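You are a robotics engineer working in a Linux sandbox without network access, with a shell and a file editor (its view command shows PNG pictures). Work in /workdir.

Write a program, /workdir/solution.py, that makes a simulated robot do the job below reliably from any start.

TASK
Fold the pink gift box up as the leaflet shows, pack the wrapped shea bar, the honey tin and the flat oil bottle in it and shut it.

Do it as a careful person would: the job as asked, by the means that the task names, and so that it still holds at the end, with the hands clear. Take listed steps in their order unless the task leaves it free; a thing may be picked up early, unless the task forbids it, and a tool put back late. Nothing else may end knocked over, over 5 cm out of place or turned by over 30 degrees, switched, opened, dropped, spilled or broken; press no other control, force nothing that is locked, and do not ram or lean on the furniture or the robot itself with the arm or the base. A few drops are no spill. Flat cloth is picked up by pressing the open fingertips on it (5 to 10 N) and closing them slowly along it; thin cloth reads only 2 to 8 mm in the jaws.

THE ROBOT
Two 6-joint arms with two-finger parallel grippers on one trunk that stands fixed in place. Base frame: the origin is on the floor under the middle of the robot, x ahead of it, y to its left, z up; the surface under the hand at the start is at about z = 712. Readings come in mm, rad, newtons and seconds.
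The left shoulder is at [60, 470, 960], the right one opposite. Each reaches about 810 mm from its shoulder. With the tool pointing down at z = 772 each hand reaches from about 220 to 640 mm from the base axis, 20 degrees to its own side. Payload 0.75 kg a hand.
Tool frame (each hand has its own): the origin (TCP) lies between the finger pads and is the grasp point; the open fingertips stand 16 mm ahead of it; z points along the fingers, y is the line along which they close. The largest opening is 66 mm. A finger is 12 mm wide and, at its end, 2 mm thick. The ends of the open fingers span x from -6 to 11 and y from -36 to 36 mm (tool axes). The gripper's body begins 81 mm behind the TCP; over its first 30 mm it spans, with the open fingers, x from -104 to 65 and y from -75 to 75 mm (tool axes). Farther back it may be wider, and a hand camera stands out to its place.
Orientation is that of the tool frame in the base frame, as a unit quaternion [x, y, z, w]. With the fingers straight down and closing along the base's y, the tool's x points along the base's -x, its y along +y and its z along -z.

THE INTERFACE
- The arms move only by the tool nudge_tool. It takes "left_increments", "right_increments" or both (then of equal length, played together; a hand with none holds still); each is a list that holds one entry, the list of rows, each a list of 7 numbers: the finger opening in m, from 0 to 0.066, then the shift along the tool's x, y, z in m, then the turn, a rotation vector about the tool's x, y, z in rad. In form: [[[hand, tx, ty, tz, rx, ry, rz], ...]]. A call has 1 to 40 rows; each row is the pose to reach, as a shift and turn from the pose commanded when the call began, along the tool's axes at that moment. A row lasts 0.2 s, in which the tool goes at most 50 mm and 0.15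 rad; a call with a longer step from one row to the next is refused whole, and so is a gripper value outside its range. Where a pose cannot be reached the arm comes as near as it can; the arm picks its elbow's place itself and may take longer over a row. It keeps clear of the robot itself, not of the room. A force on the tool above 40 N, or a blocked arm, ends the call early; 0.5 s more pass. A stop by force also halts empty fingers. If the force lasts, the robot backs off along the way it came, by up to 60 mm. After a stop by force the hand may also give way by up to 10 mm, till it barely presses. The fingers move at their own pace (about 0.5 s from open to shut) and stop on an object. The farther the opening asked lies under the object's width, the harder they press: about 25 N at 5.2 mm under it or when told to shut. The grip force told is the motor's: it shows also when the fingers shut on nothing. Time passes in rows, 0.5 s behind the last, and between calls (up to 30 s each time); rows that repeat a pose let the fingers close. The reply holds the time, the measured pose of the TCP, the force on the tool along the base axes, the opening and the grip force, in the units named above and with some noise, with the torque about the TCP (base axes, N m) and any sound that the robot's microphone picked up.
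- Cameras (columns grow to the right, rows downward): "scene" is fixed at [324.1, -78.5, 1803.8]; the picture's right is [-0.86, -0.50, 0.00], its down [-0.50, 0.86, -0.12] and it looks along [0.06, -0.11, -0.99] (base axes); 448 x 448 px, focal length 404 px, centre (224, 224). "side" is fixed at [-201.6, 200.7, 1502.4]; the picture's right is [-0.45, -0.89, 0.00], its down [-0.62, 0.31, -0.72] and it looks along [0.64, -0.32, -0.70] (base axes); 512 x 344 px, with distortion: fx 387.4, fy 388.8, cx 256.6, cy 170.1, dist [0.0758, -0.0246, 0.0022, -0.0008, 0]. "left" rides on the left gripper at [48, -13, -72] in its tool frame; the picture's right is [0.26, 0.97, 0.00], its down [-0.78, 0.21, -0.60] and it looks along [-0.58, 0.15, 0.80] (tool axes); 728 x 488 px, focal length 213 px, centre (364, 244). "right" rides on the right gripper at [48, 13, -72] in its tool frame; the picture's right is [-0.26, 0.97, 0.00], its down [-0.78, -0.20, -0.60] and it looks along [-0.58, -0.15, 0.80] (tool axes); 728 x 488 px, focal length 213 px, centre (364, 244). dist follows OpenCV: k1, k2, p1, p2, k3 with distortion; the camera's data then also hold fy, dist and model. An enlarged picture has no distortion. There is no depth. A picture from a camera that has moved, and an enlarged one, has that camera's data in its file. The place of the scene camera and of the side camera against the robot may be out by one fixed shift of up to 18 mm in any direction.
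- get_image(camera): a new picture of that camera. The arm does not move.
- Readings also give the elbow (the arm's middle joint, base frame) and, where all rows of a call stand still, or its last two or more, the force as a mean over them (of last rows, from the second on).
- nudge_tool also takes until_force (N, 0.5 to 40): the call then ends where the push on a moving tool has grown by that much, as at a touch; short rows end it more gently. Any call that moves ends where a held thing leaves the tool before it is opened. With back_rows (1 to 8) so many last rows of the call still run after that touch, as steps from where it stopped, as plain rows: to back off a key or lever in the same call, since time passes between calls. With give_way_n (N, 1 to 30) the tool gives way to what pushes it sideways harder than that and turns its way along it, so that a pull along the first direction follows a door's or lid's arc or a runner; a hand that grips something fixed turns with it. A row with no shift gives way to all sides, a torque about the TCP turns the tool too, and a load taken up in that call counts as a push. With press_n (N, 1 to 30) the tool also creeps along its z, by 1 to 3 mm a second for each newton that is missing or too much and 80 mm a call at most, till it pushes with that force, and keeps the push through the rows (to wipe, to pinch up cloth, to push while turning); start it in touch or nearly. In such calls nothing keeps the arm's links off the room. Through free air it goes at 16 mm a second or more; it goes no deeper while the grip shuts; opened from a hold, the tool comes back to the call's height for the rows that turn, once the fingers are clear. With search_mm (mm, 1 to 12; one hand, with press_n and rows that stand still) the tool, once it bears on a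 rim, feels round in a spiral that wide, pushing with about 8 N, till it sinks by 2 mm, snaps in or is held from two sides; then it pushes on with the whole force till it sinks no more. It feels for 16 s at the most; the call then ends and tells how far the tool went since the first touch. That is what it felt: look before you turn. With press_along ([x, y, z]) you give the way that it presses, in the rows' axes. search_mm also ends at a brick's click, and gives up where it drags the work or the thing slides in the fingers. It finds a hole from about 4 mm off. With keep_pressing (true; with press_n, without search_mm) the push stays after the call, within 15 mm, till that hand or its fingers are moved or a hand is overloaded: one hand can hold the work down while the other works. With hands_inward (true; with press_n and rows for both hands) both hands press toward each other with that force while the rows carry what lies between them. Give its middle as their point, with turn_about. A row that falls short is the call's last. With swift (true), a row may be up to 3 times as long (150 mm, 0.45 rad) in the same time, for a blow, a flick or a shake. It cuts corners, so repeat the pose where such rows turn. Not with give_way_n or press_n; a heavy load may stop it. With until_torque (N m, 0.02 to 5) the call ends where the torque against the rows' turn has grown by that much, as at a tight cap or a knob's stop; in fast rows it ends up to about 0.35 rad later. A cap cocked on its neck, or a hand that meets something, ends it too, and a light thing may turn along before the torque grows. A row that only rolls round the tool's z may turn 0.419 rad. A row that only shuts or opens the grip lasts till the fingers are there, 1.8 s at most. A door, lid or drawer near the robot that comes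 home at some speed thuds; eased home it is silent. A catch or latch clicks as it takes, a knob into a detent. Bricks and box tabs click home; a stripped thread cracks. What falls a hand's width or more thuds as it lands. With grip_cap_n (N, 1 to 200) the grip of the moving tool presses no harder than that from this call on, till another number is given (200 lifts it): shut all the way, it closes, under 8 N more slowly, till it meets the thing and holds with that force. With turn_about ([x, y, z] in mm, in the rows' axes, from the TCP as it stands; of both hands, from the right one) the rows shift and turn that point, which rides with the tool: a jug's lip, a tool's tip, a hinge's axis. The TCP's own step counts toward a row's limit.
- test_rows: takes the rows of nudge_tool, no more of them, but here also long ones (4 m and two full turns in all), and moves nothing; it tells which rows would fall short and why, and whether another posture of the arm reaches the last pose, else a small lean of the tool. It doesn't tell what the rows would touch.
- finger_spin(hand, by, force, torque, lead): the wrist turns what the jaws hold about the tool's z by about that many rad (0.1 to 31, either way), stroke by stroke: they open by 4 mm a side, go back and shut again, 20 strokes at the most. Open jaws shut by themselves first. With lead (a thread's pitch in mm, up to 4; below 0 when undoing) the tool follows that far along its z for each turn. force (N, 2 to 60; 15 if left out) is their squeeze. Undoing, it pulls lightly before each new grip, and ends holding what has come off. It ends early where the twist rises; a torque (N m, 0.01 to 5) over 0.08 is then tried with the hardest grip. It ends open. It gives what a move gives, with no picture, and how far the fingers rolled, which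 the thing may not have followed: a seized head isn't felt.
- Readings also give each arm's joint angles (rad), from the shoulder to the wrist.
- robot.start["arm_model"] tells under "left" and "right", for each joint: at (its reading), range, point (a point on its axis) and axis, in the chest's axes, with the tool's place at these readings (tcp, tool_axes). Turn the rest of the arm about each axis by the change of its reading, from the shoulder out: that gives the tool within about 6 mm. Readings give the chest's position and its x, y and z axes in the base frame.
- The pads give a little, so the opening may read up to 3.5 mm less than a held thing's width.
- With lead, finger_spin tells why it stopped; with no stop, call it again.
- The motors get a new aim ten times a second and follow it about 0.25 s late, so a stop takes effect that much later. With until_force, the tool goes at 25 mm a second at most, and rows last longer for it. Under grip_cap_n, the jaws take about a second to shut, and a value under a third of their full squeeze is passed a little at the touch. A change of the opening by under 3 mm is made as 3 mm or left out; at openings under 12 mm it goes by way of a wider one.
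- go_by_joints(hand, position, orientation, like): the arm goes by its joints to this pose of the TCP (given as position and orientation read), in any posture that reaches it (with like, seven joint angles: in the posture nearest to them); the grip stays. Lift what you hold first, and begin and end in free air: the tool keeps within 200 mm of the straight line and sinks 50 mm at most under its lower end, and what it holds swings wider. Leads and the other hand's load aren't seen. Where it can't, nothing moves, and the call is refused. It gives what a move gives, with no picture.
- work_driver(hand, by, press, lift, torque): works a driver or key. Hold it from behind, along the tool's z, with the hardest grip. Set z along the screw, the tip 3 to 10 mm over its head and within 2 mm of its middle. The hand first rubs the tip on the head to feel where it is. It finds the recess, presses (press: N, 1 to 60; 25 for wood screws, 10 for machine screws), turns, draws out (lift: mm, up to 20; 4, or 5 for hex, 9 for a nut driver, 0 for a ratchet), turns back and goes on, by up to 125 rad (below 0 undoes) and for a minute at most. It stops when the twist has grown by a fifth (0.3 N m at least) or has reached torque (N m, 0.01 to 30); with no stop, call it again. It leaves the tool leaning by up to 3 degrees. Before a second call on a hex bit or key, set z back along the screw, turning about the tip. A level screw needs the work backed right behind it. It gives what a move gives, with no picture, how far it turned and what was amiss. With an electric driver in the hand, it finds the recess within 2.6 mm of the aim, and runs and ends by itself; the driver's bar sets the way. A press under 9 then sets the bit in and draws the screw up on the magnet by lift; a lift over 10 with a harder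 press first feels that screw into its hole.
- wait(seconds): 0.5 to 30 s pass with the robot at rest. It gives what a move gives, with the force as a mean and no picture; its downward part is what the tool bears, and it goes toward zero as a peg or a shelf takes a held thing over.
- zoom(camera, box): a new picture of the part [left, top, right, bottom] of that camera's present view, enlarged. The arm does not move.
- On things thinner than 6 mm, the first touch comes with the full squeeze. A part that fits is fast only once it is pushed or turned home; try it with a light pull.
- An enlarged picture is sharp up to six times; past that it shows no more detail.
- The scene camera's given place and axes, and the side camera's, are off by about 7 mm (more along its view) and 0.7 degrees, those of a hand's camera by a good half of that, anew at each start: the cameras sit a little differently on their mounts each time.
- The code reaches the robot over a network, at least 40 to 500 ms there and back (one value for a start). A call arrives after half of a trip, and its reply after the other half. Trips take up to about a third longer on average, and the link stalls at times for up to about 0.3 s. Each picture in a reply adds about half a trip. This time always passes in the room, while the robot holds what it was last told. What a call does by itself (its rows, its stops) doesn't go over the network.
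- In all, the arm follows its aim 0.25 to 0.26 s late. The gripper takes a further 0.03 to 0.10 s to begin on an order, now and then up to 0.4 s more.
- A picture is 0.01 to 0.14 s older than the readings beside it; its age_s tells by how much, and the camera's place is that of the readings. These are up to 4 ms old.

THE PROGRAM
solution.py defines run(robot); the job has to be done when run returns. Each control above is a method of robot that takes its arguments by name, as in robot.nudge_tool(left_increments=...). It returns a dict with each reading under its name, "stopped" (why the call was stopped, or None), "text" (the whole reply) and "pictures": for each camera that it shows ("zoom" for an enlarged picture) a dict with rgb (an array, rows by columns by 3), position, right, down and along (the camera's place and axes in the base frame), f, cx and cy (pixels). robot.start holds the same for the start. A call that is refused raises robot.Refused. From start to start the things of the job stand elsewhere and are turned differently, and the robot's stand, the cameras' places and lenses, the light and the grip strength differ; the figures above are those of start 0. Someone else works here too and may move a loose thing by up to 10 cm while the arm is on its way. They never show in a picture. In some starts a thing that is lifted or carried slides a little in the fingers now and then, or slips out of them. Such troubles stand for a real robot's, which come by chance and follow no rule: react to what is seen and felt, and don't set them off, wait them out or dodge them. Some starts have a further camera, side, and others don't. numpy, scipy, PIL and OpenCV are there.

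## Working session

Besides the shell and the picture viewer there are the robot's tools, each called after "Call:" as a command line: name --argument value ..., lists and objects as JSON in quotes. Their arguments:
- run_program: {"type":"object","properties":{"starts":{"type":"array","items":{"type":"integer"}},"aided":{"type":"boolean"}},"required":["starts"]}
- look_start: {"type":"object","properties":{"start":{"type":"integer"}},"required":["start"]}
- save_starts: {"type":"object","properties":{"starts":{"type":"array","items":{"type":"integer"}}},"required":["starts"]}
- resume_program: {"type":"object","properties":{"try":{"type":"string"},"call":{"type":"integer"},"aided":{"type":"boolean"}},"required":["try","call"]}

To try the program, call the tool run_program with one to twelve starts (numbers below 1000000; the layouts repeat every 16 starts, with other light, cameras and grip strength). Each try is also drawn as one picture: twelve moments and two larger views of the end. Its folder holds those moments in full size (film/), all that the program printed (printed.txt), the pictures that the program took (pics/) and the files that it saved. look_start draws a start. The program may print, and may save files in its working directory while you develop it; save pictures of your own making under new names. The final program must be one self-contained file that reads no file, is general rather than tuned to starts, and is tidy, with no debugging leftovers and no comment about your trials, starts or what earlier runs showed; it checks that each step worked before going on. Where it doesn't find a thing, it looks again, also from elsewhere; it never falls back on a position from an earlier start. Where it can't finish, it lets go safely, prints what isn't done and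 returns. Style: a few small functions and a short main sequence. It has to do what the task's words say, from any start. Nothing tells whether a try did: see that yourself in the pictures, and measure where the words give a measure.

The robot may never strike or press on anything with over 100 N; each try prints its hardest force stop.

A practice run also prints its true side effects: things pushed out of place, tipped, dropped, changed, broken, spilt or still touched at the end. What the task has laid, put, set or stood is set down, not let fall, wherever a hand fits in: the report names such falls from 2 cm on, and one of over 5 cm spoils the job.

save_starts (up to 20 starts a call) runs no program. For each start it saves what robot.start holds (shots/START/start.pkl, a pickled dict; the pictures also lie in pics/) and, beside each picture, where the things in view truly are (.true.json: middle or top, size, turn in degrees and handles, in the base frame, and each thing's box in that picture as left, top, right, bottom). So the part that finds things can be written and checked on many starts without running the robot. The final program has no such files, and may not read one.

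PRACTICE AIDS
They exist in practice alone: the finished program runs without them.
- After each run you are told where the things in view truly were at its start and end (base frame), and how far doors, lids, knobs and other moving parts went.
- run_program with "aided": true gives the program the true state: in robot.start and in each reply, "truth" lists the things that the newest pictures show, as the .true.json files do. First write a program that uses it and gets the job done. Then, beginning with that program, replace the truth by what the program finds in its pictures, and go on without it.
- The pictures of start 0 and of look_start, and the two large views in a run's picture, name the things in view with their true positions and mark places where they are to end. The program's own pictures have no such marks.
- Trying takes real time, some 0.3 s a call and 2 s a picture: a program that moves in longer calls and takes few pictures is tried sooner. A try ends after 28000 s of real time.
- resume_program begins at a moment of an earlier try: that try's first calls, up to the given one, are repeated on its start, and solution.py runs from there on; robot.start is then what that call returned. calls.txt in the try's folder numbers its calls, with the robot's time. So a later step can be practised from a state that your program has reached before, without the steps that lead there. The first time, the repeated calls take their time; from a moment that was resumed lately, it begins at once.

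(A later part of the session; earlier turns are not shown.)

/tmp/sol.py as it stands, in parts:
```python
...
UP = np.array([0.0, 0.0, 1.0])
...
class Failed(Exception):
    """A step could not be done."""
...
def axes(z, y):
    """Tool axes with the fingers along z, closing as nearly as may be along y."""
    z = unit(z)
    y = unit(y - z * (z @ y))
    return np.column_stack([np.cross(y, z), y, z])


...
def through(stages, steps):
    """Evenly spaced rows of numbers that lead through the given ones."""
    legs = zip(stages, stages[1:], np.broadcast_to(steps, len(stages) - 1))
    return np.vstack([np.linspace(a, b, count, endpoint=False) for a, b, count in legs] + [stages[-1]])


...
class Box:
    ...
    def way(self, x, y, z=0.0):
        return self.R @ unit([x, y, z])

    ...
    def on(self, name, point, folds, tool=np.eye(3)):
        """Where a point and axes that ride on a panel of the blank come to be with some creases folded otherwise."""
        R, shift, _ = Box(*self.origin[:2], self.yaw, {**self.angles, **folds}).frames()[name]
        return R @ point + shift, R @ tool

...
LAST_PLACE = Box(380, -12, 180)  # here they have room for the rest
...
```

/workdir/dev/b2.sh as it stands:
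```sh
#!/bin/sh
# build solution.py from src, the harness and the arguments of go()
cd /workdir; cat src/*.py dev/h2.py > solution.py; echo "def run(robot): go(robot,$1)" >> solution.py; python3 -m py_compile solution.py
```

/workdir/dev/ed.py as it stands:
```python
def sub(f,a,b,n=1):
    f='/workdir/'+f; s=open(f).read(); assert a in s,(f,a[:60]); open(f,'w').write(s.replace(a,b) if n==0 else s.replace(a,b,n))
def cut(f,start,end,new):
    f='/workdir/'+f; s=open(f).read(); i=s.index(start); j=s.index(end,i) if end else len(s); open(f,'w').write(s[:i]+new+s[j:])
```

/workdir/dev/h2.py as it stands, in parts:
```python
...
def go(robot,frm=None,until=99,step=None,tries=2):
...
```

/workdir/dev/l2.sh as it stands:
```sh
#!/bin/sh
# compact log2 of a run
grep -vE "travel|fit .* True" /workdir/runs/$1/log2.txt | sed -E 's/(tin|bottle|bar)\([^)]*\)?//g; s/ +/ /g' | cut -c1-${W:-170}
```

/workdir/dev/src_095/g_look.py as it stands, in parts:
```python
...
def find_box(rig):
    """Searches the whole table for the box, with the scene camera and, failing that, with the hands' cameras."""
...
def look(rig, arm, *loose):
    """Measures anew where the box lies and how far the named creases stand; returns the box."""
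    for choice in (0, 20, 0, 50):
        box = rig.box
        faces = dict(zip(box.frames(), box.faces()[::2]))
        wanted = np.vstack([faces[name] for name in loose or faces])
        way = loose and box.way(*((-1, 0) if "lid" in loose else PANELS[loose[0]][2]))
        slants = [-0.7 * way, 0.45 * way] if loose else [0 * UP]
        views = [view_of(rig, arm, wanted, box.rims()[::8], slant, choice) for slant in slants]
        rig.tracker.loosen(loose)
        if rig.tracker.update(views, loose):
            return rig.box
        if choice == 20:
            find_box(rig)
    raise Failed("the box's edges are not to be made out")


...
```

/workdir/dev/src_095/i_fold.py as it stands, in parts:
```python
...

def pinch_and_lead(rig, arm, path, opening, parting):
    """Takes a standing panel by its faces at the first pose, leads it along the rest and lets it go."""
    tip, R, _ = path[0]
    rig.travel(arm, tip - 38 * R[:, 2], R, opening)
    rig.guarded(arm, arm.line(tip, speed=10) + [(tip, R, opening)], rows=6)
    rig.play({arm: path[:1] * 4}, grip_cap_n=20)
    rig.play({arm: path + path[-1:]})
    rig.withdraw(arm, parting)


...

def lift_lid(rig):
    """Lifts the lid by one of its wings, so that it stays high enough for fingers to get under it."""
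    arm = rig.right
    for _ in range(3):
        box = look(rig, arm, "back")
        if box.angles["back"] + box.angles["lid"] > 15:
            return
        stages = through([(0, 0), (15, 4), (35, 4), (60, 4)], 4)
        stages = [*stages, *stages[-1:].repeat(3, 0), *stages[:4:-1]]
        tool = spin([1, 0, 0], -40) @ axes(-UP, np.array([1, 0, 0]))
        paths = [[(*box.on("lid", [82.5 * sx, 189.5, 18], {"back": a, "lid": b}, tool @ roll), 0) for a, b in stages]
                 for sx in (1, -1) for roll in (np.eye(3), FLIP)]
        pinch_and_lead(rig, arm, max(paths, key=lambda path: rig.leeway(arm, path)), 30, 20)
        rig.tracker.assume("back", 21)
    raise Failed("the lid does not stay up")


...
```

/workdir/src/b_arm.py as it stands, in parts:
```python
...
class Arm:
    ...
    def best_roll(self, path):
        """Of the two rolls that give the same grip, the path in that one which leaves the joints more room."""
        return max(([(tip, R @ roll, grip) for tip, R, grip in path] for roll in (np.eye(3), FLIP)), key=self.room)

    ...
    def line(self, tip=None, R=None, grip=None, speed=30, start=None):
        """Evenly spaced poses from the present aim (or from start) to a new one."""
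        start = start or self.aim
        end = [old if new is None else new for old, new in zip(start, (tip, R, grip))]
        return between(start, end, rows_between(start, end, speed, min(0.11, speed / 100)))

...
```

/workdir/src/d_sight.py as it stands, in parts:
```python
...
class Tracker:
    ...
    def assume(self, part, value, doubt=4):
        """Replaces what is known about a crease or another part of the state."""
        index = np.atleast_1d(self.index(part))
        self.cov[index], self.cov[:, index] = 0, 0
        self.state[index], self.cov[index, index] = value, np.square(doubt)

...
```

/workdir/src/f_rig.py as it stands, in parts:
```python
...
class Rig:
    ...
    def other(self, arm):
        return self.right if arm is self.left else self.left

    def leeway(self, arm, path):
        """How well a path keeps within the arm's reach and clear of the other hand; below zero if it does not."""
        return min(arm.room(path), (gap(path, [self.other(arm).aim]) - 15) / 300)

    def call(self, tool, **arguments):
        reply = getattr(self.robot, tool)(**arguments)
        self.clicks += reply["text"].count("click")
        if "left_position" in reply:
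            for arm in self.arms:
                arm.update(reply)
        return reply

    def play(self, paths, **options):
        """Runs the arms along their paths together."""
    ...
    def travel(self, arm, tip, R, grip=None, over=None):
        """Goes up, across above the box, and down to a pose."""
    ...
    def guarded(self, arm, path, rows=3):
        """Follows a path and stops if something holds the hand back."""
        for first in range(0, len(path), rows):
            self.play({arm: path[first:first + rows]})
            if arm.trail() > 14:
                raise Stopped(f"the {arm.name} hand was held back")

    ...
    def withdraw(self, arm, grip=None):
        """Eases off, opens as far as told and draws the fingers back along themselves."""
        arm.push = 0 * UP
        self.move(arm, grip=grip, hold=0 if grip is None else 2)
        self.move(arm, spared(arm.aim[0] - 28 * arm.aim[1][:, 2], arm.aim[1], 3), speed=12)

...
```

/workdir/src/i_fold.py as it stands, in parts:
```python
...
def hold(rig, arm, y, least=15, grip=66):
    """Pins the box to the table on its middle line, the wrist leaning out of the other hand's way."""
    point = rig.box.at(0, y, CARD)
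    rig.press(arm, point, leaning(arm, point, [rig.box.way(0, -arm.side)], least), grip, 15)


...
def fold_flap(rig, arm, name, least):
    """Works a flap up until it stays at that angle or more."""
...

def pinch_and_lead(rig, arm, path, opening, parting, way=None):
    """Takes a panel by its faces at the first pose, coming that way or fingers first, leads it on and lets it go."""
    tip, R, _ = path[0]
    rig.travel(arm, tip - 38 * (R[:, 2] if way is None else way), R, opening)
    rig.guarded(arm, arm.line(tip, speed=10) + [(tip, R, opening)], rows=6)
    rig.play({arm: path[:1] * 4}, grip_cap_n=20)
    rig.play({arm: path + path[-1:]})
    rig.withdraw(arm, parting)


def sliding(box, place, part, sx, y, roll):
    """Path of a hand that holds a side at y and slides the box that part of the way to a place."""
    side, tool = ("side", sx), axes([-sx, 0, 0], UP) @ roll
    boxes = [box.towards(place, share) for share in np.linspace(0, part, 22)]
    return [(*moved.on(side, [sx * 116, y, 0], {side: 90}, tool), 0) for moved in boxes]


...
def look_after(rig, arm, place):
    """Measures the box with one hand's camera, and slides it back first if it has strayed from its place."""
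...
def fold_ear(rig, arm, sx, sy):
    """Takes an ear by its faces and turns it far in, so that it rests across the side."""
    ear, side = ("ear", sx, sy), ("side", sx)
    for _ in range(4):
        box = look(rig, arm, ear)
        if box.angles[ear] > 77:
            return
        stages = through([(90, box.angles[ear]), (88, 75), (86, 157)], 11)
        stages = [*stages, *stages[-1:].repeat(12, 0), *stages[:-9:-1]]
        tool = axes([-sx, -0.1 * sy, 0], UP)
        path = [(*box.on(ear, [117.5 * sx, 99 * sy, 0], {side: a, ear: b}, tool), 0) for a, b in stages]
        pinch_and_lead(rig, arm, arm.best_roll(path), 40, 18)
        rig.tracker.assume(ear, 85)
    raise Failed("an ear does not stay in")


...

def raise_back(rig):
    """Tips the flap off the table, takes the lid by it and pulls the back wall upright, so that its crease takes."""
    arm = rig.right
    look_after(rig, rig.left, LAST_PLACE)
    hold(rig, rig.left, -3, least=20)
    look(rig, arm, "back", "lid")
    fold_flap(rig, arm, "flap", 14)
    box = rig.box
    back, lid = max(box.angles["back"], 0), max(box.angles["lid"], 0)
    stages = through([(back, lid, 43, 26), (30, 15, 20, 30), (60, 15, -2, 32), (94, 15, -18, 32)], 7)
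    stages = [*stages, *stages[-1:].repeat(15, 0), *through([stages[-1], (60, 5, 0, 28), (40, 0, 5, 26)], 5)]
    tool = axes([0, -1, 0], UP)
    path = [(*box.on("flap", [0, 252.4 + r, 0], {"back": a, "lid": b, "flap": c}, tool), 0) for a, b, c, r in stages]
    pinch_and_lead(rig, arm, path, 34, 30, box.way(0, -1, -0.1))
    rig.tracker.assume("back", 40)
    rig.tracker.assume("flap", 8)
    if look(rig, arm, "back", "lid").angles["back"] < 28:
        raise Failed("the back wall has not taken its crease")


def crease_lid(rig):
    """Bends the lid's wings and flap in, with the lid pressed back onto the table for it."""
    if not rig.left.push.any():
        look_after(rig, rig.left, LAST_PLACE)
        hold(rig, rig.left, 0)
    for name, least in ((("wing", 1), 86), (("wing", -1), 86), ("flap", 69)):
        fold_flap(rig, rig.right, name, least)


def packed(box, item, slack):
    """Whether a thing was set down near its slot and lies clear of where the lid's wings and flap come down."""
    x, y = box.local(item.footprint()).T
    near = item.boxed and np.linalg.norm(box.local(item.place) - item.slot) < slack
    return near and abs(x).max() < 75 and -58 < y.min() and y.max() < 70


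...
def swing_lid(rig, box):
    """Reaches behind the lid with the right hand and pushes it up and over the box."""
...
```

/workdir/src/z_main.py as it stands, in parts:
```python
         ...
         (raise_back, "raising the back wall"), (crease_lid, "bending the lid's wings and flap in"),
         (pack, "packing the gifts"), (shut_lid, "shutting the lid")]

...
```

```bash
cd /workdir; cp src/i_fold.py dev/i_fold_100.py; cp dev/src_095/i_fold.py dev/src_095/d_sight.py src/; cat > /tmp/e.py <<'E'
import sys; sys.path.insert(0,'dev')
from ed import *
f='src/i_fold.py'
sub(f,'''def pinch_and_lead(rig, arm, path, opening, parting):
    """Takes a standing panel by its faces at the first pose, leads it along the rest and lets it go."""
    tip, R, _ = path[0]
    rig.travel(arm, tip - 38 * R[:, 2], R, opening)
''','''def pinch_and_lead(rig, arm, path, opening, parting, way=None):
    """Takes a panel by its faces at the first pose, coming that way or fingers first, leads it on and lets it go."""
    tip, R, _ = path[0]
    rig.travel(arm, tip - 38 * (R[:, 2] if way is None else way), R, opening)
''')
cut(f,'def crease_lid(rig):','def lift_lid(','''def hold_base(rig):
    """Pins the base with the left hand, unless that is there already."""
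    if not rig.left.push.any():
        look_after(rig, rig.left, LAST_PLACE)
        hold(rig, rig.left, -3, least=20)


def check_back(rig, rest):
    """Sees that the back wall has come to rest at about that angle."""
    rig.tracker.assume("back", rest)
    if abs(look(rig, rig.right, "back", "lid").angles["back"] - rest) > 15:
        raise Failed("the back wall does not stay where it was put")


def raise_back(rig):
    """Tips the flap off the table, takes the lid by it and pulls the back wall upright against its ears."""
    hold_base(rig)
    if look(rig, rig.right, "back", "lid").angles["back"] > 8:
        lay_lid_down(rig)
    fold_flap(rig, rig.right, "flap", 14)
    box = rig.box
    start = max(box.angles["back"], 0), max(box.angles["lid"], 0), 43, 26
    stages = through([start, (30, 10, 20, 30), (60, 8, 0, 31), (98, 6, -16, 31)], 7)
    stages = [*stages, *stages[-1:].repeat(8, 0), *through([stages[-1], (60, 3, 2, 28), (38, 0, 8, 26)], 5)]
    tool = axes([0, -1, 0], UP)
    path = [(*box.on("flap", [0, 252.4 + r, 0], {"back": a, "lid": b, "flap": c}, tool), 0) for a, b, c, r in stages]
    pinch_and_lead(rig, rig.right, path, 34, 30, box.way(0, -1, -0.1))
    rig.tracker.assume("flap", 4)
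    check_back(rig, 42)


def lay_lid_down(rig):
    """Presses the lid onto the table until it stays there."""
    hold(rig, rig.right, 150, least=0)
    rig.call("wait", seconds=15)
    rig.tracker.assume("lid", 0)
    check_back(rig, 3)


def crease_lid(rig):
    """Bends the lid's wings and flap in, for which the table has to back the lid."""
    hold_base(rig)
    lay_lid_down(rig)
    for name, least in ((("wing", 1), 86), (("wing", -1), 86), ("flap", 69)):
        fold_flap(rig, rig.right, name, least)


''')
sub(f,'''        stages = through([(0, 0), (15, 4), (35, 4), (60, 4)], 4)
''','''        stages = through([(max(box.angles["back"], 0), 0), (15, 4), (35, 4), (60, 4)], 4)
''')
cut(f,'def raise_back(rig):\n    """Stands','def packed(','''def restore_back(rig):
    """Stands the back wall up against its ears again, so that its crease takes."""
    hold_base(rig)
    lift_lid(rig)
    path = swing_lid(rig, rig.box, (45, 5, 85, 6, 50), (70, 7, 45, 5, 52), (92, 8, 15, 4, 48))
    rig.call("wait", seconds=3)
    rig.play({rig.right: path[::-1]})
    rig.withdraw(rig.right)
    check_back(rig, 42)


''')
f='src/z_main.py'
sub(f,'''         (pack, "packing the gifts"), (shut_lid''','''         (restore_back, "raising the back wall again"), (pack, "packing the gifts"), (shut_lid''')
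f='src/g_look.py'
sub(f,'''        if choice == 20:
            find_box(rig)
''','''        if choice == 20 and not rig.other(arm).push.any():
            find_box(rig)
''')
E
python3 /tmp/e.py; dev/b2.sh "frm=('090_start115',509),step=6,until=10,tries=1"; sed -n 1,12p src/z_main.py
```

```text
# ---- The job ---------------------------------------------------------------------------------------------------------

STEPS = [(calibrate, "finding the blank"), (clear_the_way, "making room for the blank"),
         (fetch_blank, "bringing the blank within reach"), (fold_sides, "raising the sides"),
         (fold_ears, "turning the ears in"), (lock_front, "locking the front wall"),
         (raise_back, "raising the back wall"), (crease_lid, "bending the lid's wings and flap in"),
         (restore_back, "raising the back wall again"), (pack, "packing the gifts"), (shut_lid, "shutting the lid")]


def attempt(rig, step, what):
```

Call:
resume_program --try "090_start115" --call 509 --aided true

```text
start 115: the program ran to its end; ended at 2172 s after 273 calls; force stops 0; side effects: none; picture: runs/101_start115/film.png
truly, at the start (base frame, mm): pink gift box middle [354.0, -92.0, 713.0], turned 180.0 degrees; wrapped shea bar middle [573.0, 36.0, 722.0], turned 21.0 degrees; pink gift box inside top [354.0, -93.0, 715.0], turned 180.0 degrees; honey tin middle [335.0, 146.0, 722.0], turned -177.0 degrees; flat oil bottle middle [488.0, 104.0, 721.0], turned 157.0 degrees; blue dish middle [346.0, 270.0, 719.0], turned 0.0 degrees; white bowl middle [406.0, 400.0, 744.0], turned 0.0 degrees; pink gift box back wall middle [354.0, -187.0, 713.0], turned to -0.0 degrees (shut 90.0, open 0.0); pink gift box right side middle [243.0, -91.0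, 713.0], turned to 0.0 degrees (shut 90.0, open 0.0); pink gift box right back ear middle [243.0, -186.0, 713.0], turned to 0.0 degrees (shut 90.0, open 0.0); pink gift box inner wall middle [355.0, 59.0, 713.0], turned to 0.0 degrees (shut 90.0, open 0.0); beeswax candle middle [246.0, 385.0, 732.0], turned 0.0 degrees; pink gift box front wall middle [355.0, 4.0, 713.0], turned to -0.0 degrees (shut 90.0, open 0.0); pink gift box left side middle [465.0, -92.0, 713.0], turned to 0.0 degrees (shut 90.0, open 0.0); pink gift box left back ear middle [464.0, -187.0, 713.0], turned to 0.0 degrees (shut 90.0, open 0.0); pink gift box lid middle [353.0, -278.0, 713.0], turned to -0.0 degrees (shut 90.0, open 0.0)
truly, at the end (base frame, mm): pink gift box middle [375.0, -10.0, 713.0], turned 180.0 degrees; wrapped shea bar middle [573.0, 36.0, 722.0], turned 21.0 degrees; pink gift box inside top [375.0, -11.0, 715.0], turned 180.0 degrees; honey tin middle [493.0, 186.0, 722.0], turned -101.0 degrees; flat oil bottle middle [574.0, 228.0, 721.0], turned -144.0 degrees; beeswax candle middle [246.0, 385.0, 732.0], turned 0.0 degrees; red candle cup middle [246.0, 465.0, 727.0], turned 0.0 degrees; pink gift box lid flap middle [374.0, -255.0, 778.0], turned to 79.7 degrees (shut 90.0, open 0.0); white bowl middle [406.0, 400.0, 744.0], turned 0.0 degrees; pink gift box right lid wing middle [293.0, -190.0, 760.0], turned to 89.8 degrees (shut 90.0, open 0.0); blue dish middle [346.0, 270.0, 719.0], turned 0.0 degrees; pink gift box lid middle [375.0, -192.0, 742.0], turned to 1.5 degrees (shut 90.0, open 0.0); copper spoon middle [246.0, 608.0, 720.0], turned 90.0 degrees; leaflet middle [483.0, -609.0, 845.0], turned -171.0 degrees; warmer base middle [396.0, 590.0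, 722.0], turned -90.0 degrees; pink gift box left lid wing middle [456.0, -191.0, 760.0], turned to 91.0 degrees (shut 90.0, open 0.0)
truly, parts that move: pink gift box back wall turns from 90 (shut) to 0 (open) degrees: -0 at the start, -0 to 42.3 on the way, 13.3 at the end; pink gift box right side turns from 90 (shut) to 0 (open) degrees: 0 at the start, 0 to 89.2 on the way, 89 at the end; pink gift box right back ear turns from 90 (shut) to 0 (open) degrees: 0 at the start, 0 to 85.3 on the way, 82.7 at the end; pink gift box inner wall turns from 90 (shut) to 0 (open) degrees: 0 at the start, 0 to 92.3 on the way, 92.3 at the end; pink gift box front wall turns from 90 (shut) to 0 (open) degrees: -0 at the start, -0 to 89.4 on the way, 89.4 at the end; pink gift box left side turns from 90 (shut) to 0 (open) degrees: 0 at the start, 0 to 89.2 on the way, 89 at the end; pink gift box left back ear turns from 90 (shut) to 0 (open) degrees: 0 at the start, 0 to 85.3 on the way, 84 at the end; pink gift box lid turns from 90 (shut) to 0 (open) degrees: -0 at the start, -1.1 to 5 on the way, 1.5 at the end
```

```bash
cd /workdir; cat runs/101_start115/log.txt | cut -c1-200 | grep -v stroke; W=170 dev/l2.sh 101_start115 | grep -E "pinch|press|hold|Troub|lift"
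```

```text
===== 6 raise_back call 509 1358s real 0s (378 -10 714 y-179 t0) LS=89 RS=89 LFE=90 RFE=90 LBE=84 RBE=82 FW=89 WT=88 IW=91
509 1361s look left (384 -9 y181) err [6.6 0.2] -0.2
511 1372s hold left -3 
515 1392s look right BW LID (385 -10 y181) err [7.5 0.2] -0.3 BW=-1/0 LID=2/-0
520 1418s look right FLAP (385 -10 y181) err [ 7.  -0.5] -0.4 FLAP=-1/0
536 1461s look right FLAP (384 -10 y181) err [ 7.8 -1. ] -0.4 FLAP=21/22
541 1488s pinch_and_lead right  34 30 
548 1508s look right BW LID (382 -12 y180) err [ 7.5 -1.3] -0.3 BW=37/38 LID=2/2
===== 7 crease_lid call 553 1508s real 172s (375 -11 713 y180 t0) LS=89 RS=89 LFE=90 RFE=90 LBE=85 RBE=85 FW=89 WT=88 IW=91 BW=38 LID=2 FLAP=3
553 1520s hold right 150 
558 1548s look right BW LID (382 -11 y180) err [ 7.8 -0.7] -0.4 BW=2/3 LID=0/-0
564 1559s look right RW (382 -11 y179) err [ 7.9 -1. ] -0.6 RW=2/0
577 1587s look right RW (382 -10 y180) err [7.8 0.1] -0.1 RW=21/20
593 1622s look right RW (382 -11 y180) err [ 7.7 -0.5] -0.2 RW=59/62
597 1649s crease right RW 59 
611 1658s look right RW (383 -11 y180) err [ 8.1 -0.3] -0.1 RW=89/90
615 1670s look right LW (382 -12 y180) err [ 8.  -1.4] 0.4 LW=0/0
628 1706s look right LW (382 -12 y180) err [ 7.9 -1.2] 0.2 LW=3/3
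641 1741s look right LW (381 -11 y179) err [ 7.9 -1.9] 0.1 LW=22/21
656 1781s look right LW (381 -11 y179) err [ 7.3 -0.5] -0.0 LW=56/56
660 1812s crease right LW 56 
675 1825s look right LW (381 -11 y179) err [ 7.3 -1.5] 0.1 LW=91/91
679 1850s look right FLAP (381 -10 y179) err [ 7.9 -0.7] -0.2 FLAP=1/2
695 1893s look right FLAP (381 -10 y179) err [ 7.8 -0.4] -0.1 FLAP=23/24
713 1939s look right FLAP (381 -11 y179) err [ 7.6 -1.3] 0.1 FLAP=67/65
718 1970s crease right FLAP 67 
732 1991s look right FLAP (382 -12 y179) err [ 8.2 -2.5] -0.1 FLAP=82/80
===== 8 restore_back call 737 1991s real 615s (374 -10 713 y179 t0) LS=89 RS=89 LFE=90 RFE=90 LBE=84 RBE=82 FW=89 WT=87 IW=92 BW=3 FLAP=80 LW=91 RW=90
737 2029s look right BW (382 -12 y179) err [ 8.3 -2.5] 0.1 BW=3/3
744 2049s pinch_and_lead right  30 20 
750 2077s look right BW (383 -12 y179) err [ 8.2 -2.6] 0.1 BW=15/14
756 2095s pinch_and_lead right  30 20 
762 2123s look right BW (383 -12 y180) err [ 8.1 -2.6] -0.5 BW=14/13
768 2141s pinch_and_lead right  30 20 
Trouble raising the back wall again the lid does not stay up
GAVE UP
===== end call 782 2171s real 784s (375 -10 713 y180 t0) LS=89 RS=89 LFE=90 RFE=90 LBE=84 RBE=83 FW=89 WT=87 IW=92 BW=13 LID=2 FLAP=80 LW=91 RW=90
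513 L 1370s touch/press [ 0.1 -1.9 11.4] e [0.1 1.1 1.4] F [-2 3 2] w 65.9 0N 
514 L 1371s touch/press [ 0.8 -1.5 5.3] e [0.8 1.5 2.3] F [-5 5 8] w 65.8 0N (378 -11 713 y-179 t0)
515 L 1372s press/hold [ 0.6 -1.8 5.2] e [ 0.6 1.2 -0.1] F [ 5 -4 15] w 65.8 0N 
511 1372s hold left -3 
543 R 1472s guarded/pinch_and_lead [ -0.7 271.1 19.8] e [-0.7 -0.1 -0.7] F [-2 -2 2] w 34.1 0N 
544 R 1475s pinch_and_lead/raise_back [ -1.2 268.7 19.9] e [-1.2 -2.6 -0.7] F [0 1 1] w 2.1 20N LID=2 FLAP=40
546 R 1486s pinch_and_lead/raise_back [ 3.4 229.2 130.6] e [ 3.4 -3. -1. ] F [0 2 0] w 2.1 20N (376 -11 713 y180 t0) LBE=85 RBE=85 BW=38 FLAP=6
547 R 1487s withdraw/pinch_and_lead [ 2.3 232.2 129.5] e [ 2.3 0.1 -2.1] F [0 0 2] w 30.1 0N FLAP=3
548 R 1489s withdraw/pinch_and_lead [ 1.6 252.2 149.6] e [ 1.6 0.6 -2.1] F [ 1 -1 -3] w 30.1 0N (375 -11 713 y180 t0)
541 1488s pinch_and_lead right 34 30 
555 R 1517s touch/press [ 0.9 149.5 8. ] e [ 0.9 -0.5 -2. ] F [-2 -2 2] w 65.9 0N BW=3
556 R 1519s touch/press [ -0.9 148.1 4.5] e [-0.9 -1.9 1.5] F [-2 -2 10] w 65.9 0N BW=0
557 R 1520s press/hold [ -0.7 148.4 4.4] e [-0.7 -1.6 -0.1] F [ 3 1 17] w 65.4 0N 
553 1520s hold right 150 
746 R 2038s guarded/pinch_and_lead [ 81. 186.9 24.7] e [-1.5 -1.5 -0.9] F [-2 -1 2] w 30.2 0N 
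747 R 2041s pinch_and_lead/lift_lid [ 82.6 186.7 22.8] e [ 0.1 -1.7 -2.8] F [-4 -2 1] w 2.1 20N (375 -10 713 y179 t0) LID=1
748 R 2046s pinch_and_lead/lift_lid [ 82.3 172. 62.3] e [-0.2 -1.3 -0.5] F [ 1 3 -3] w 1.9 20N RBE=83 LID=2
749 R 2048s withdraw/pinch_and_lead [ 81.2 172.7 62.6] e [-1.3 -0.6 -0.2] F [ 1 2 -2] w 20.0 0N 
750 R 2050s withdraw/pinch_and_lead [ 82. 179.9 89.6] e [-0.5 -1.1 -0.1] F [ 2 2 -3] w 20.0 0N BW=14
744 2049s pinch_and_lead right 30 20 
758 R 2084s guarded/pinch_and_lead [ 81. 180.5 48.5] e [-1.5 -0.5 -0.5] F [-2 -1 1] w 30.1 0N 
759 R 2086s pinch_and_lead/lift_lid [ 82.2 180. 47.9] e [-0.3 -1. -1.1] F [-2 -2 2] w 2.1 20N (375 -10 713 y180 t0) LID=3 RW=91
760 R 2092s pinch_and_lead/lift_lid [ 82.2 172.2 63.4] e [-0.3 -1. 0.6] F [ 1 2 -2] w 1.9 21N LID=5 RW=90
761 R 2094s withdraw/pinch_and_lead [ 81.8 172.6 63.3] e [-0.7 -0.7 0.6] F [ 0 2 -1] w 20.0 0N LID=2
762 R 2096s withdraw/pinch_and_lead [ 81.2 180. 88.8] e [-1.3 -0.9 -0.9] F [ 2 2 -2] w 20.0 0N BW=13
756 2095s pinch_and_lead right 30 20 
770 R 2130s guarded/pinch_and_lead [ 81.5 180.2 47.5] e [-1. -1.1 -0.9] F [-1 -2 2] w 30.1 0N 
771 R 2133s pinch_and_lead/lift_lid [ 82.4 178.7 46.8] e [-0.1 -2.6 -1.6] F [-2 -2 2] w 2.1 20N LID=3 RW=91
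772 R 2139s pinch_and_lead/lift_lid [ 82.7 170.7 63.1] e [ 0.2 -2.6 0.3] F [ 0 3 -1] w 1.9 20N RW=90
773 R 2140s withdraw/pinch_and_lead [ 80.4 172.1 63.3] e [-2.1 -1.2 0.5] F [ 2 3 -1] w 20.0 0N LID=2
774 R 2142s withdraw/pinch_and_lead [ 82.5 181. 88.7] e [-0. 0. -1.1] F [ 2 2 -2] w 20.0 0N BW=14
768 2141s pinch_and_lead right 30 20 
Trouble raising the back wall again the lid does not stay up
```

```bash
cd /workdir; cat > /tmp/e.py <<'E'
import sys; sys.path.insert(0,'dev')
from ed import *
f='src/i_fold.py'
cut(f,'def pinch_and_lead(','def sliding(','''def pinch_and_lead(rig, arm, path, opening, parting, back=0, way=None):
    """Takes a panel by its faces at the first pose, coming that way or fingers first, leads it on and lets it go.

    To set a crease, it dwells at the last pose and follows the panel so many poses back as it springs."""
    tip, R, _ = path[0]
    rig.travel(arm, tip - 38 * (R[:, 2] if way is None else way), R, opening)
    rig.guarded(arm, arm.line(tip, speed=10) + [(tip, R, opening)], rows=6)
    rig.play({arm: path[:1] * 4}, grip_cap_n=20)
    rig.play({arm: path + path[-1:]})
    if back:
        rig.call("wait", seconds=1.5)
        rig.play({arm: path[:-back - 1:-1]})
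    rig.withdraw(arm, parting)


''')
sub(f,'''        stages = [*stages, *stages[-1:].repeat(12, 0), *stages[:-9:-1]]
''','')
sub(f,"arm.best_roll(path), 40, 18)","arm.best_roll(path), 40, 18, back=8)")
sub(f,'''    stages = [*stages, *stages[-1:].repeat(8, 0), *through([stages[-1], (60, 3, 2, 28), (38, 0, 8, 26)], 5)]
''','')
sub(f,"stages = through([start, (30, 10, 20, 30), (60, 8, 0, 31), (98, 6, -16, 31)], 7)","stages = through([start, (30, 6, 14, 29), (60, 6, 0, 31), (98, 6, -16, 31)], 7)")
sub(f,"path, 34, 30, box.way(0, -1, -0.1))","path, 34, 30, back=14, way=box.way(0, -1, -0.1))")
sub(f,'''    for _ in range(3):
        box = look(rig, arm, "back")''','''    for top in (62, 68, 74):
        box = look(rig, arm, "back")''')
sub(f,'''(15, 4), (35, 4), (60, 4)], 4)
        stages = [*stages, *stages[-1:].repeat(3, 0), *stages[:4:-1]]
''','''(15, 4), (35, 4), (top, 4)], 4)
''')
sub(f,"rig.leeway(arm, path)), 30, 20)","rig.leeway(arm, path)), 30, 20, back=8)")
E
python3 /tmp/e.py; dev/b2.sh "frm=('090_start115',509),step=6,until=10,tries=1"; grep -n "def fold_ear(" -A16 src/i_fold.py
```

```text
187:def fold_ear(rig, arm, sx, sy):
188-    """Takes an ear by its faces and turns it far in, so that it rests across the side."""
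189-    ear, side = ("ear", sx, sy), ("side", sx)
190-    for _ in range(4):
191-        box = look(rig, arm, ear)
192-        if box.angles[ear] > 77:
193-            return
194-        stages = through([(90, box.angles[ear]), (88, 75), (86, 157)], 11)
195-        tool = axes([-sx, -0.1 * sy, 0], UP)
196-        path = [(*box.on(ear, [117.5 * sx, 99 * sy, 0], {side: a, ear: b}, tool), 0) for a, b in stages]
197-        pinch_and_lead(rig, arm, arm.best_roll(path), 40, 18, back=8)
198-        rig.tracker.assume(ear, 85)
199-    raise Failed("an ear does not stay in")
200-
201-
202-def fold_ears(rig):
203-    """Turns the back ears in with the right hand and the front ears with the left."""
```

```bash
cd /workdir; ls src; wc -l src/*.py; cat dev/b2.sh
```

```text
a_head.py
b_arm.py
c_box.py
d_sight.py
e_items.py
f_rig.py
g_look.py
h_carry.py
i_fold.py
z_main.py
  114 src/a_head.py
  160 src/b_arm.py
  110 src/c_box.py
  225 src/d_sight.py
   71 src/e_items.py
  148 src/f_rig.py
  104 src/g_look.py
  161 src/h_carry.py
  475 src/i_fold.py
   31 src/z_main.py
 1599 total
#!/bin/sh
# build solution.py from src, the harness and the arguments of go()
cd /workdir; cat src/*.py dev/h2.py > solution.py; echo "def run(robot): go(robot,$1)" >> solution.py; python3 -m py_compile solution.py
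```

Call:
resume_program --try "090_start115" --call 509 --aided true

```text
start 115: the program ran to its end; ended at 2565 s after 417 calls; force stops 0; side effects: none; picture: runs/102_start115/film.png
truly, at the start (base frame, mm): pink gift box middle [354.0, -92.0, 713.0], turned 180.0 degrees; wrapped shea bar middle [573.0, 36.0, 722.0], turned 21.0 degrees; pink gift box inside top [354.0, -93.0, 715.0], turned 180.0 degrees; honey tin middle [335.0, 146.0, 722.0], turned -177.0 degrees; flat oil bottle middle [488.0, 104.0, 721.0], turned 157.0 degrees; blue dish middle [346.0, 270.0, 719.0], turned 0.0 degrees; white bowl middle [406.0, 400.0, 744.0], turned 0.0 degrees; pink gift box back wall middle [354.0, -187.0, 713.0], turned to -0.0 degrees (shut 90.0, open 0.0); pink gift box right side middle [243.0, -91.0, 713.0], turned to 0.0 degrees (shut 90.0, open 0.0); pink gift box right back ear middle [243.0, -186.0, 713.0], turned to 0.0 degrees (shut 90.0, open 0.0); pink gift box inner wall middle [355.0, 59.0, 713.0], turned to 0.0 degrees (shut 90.0, open 0.0); beeswax candle middle [246.0, 385.0, 732.0], turned 0.0 degrees; pink gift box front wall middle [355.0, 4.0, 713.0], turned to -0.0 degrees (shut 90.0, open 0.0); pink gift box left side middle [465.0, -92.0, 713.0], turned to 0.0 degrees (shut 90.0, open 0.0); pink gift box left back ear middle [464.0, -187.0, 713.0], turned to 0.0 degrees (shut 90.0, open 0.0); pink gift box lid middle [353.0, -278.0, 713.0], turned to -0.0 degrees (shut 90.0, open 0.0)
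truly, at the end (base frame, mm): pink gift box middle [375.0, -11.0, 713.0], turned 179.0 degrees; wrapped shea bar middle [334.0, -34.0, 725.0], turned -91.0 degrees; pink gift box inside top [375.0, -13.0, 715.0], turned 179.0 degrees; honey tin middle [370.0, 17.0, 725.0], turned -125.0 degrees; flat oil bottle middle [416.0, -36.0, 724.0], turned 179.0 degrees; beeswax candle middle [246.0, 385.0, 732.0], turned 0.0 degrees; red candle cup middle [246.0, 465.0, 727.0], turned 0.0 degrees; white bowl middle [406.0, 400.0, 744.0], turned 0.0 degrees; blue dish middle [346.0, 270.0, 719.0], turned 0.0 degrees; copper spoon middle [246.0, 608.0, 720.0], turned 90.0 degrees; leaflet middle [483.0, -609.0, 845.0], turned -171.0 degrees; warmer base middle [396.0, 590.0, 722.0], turned -90.0 degrees; pink gift box right back ear middle [315.0, -79.0, 738.0], turned to 89.4 degrees (shut 90.0, open 0.0); pink gift box back wall middle [374.0, -84.0, 738.0], turned to 87.1 degrees (shut 90.0, open 0.0); pink gift box wall top middle [376.0, 58.0, 762.0], turned to 86.6 degrees (shut 90.0, open 0.0)
truly, parts that move: pink gift box back wall turns from 90 (shut) to 0 (open) degrees: -0 at the start, -0 to 90.6 on the way, 87.1 at the end; pink gift box right side turns from 90 (shut) to 0 (open) degrees: 0 at the start, 0 to 89.2 on the way, 89.2 at the end; pink gift box right back ear turns from 90 (shut) to 0 (open) degrees: 0 at the start, 0 to 90.1 on the way, 89.4 at the end; pink gift box inner wall turns from 90 (shut) to 0 (open) degrees: 0 at the start, 0 to 92.6 on the way, 92.6 at the end; pink gift box front wall turns from 90 (shut) to 0 (open) degrees: -0 at the start, -0 to 89.4 on the way, 89.4 at the end; pink gift box left side turns from 90 (shut) to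 0 (open) degrees: 0 at the start, 0 to 89.2 on the way, 89.2 at the end; pink gift box left back ear turns from 90 (shut) to 0 (open) degrees: 0 at the start, 0 to 90.1 on the way, 89.4 at the end; pink gift box lid turns from 90 (shut) to 0 (open) degrees: -0 at the start, -0.4 to 90.1 on the way, 90.1 at the end
```

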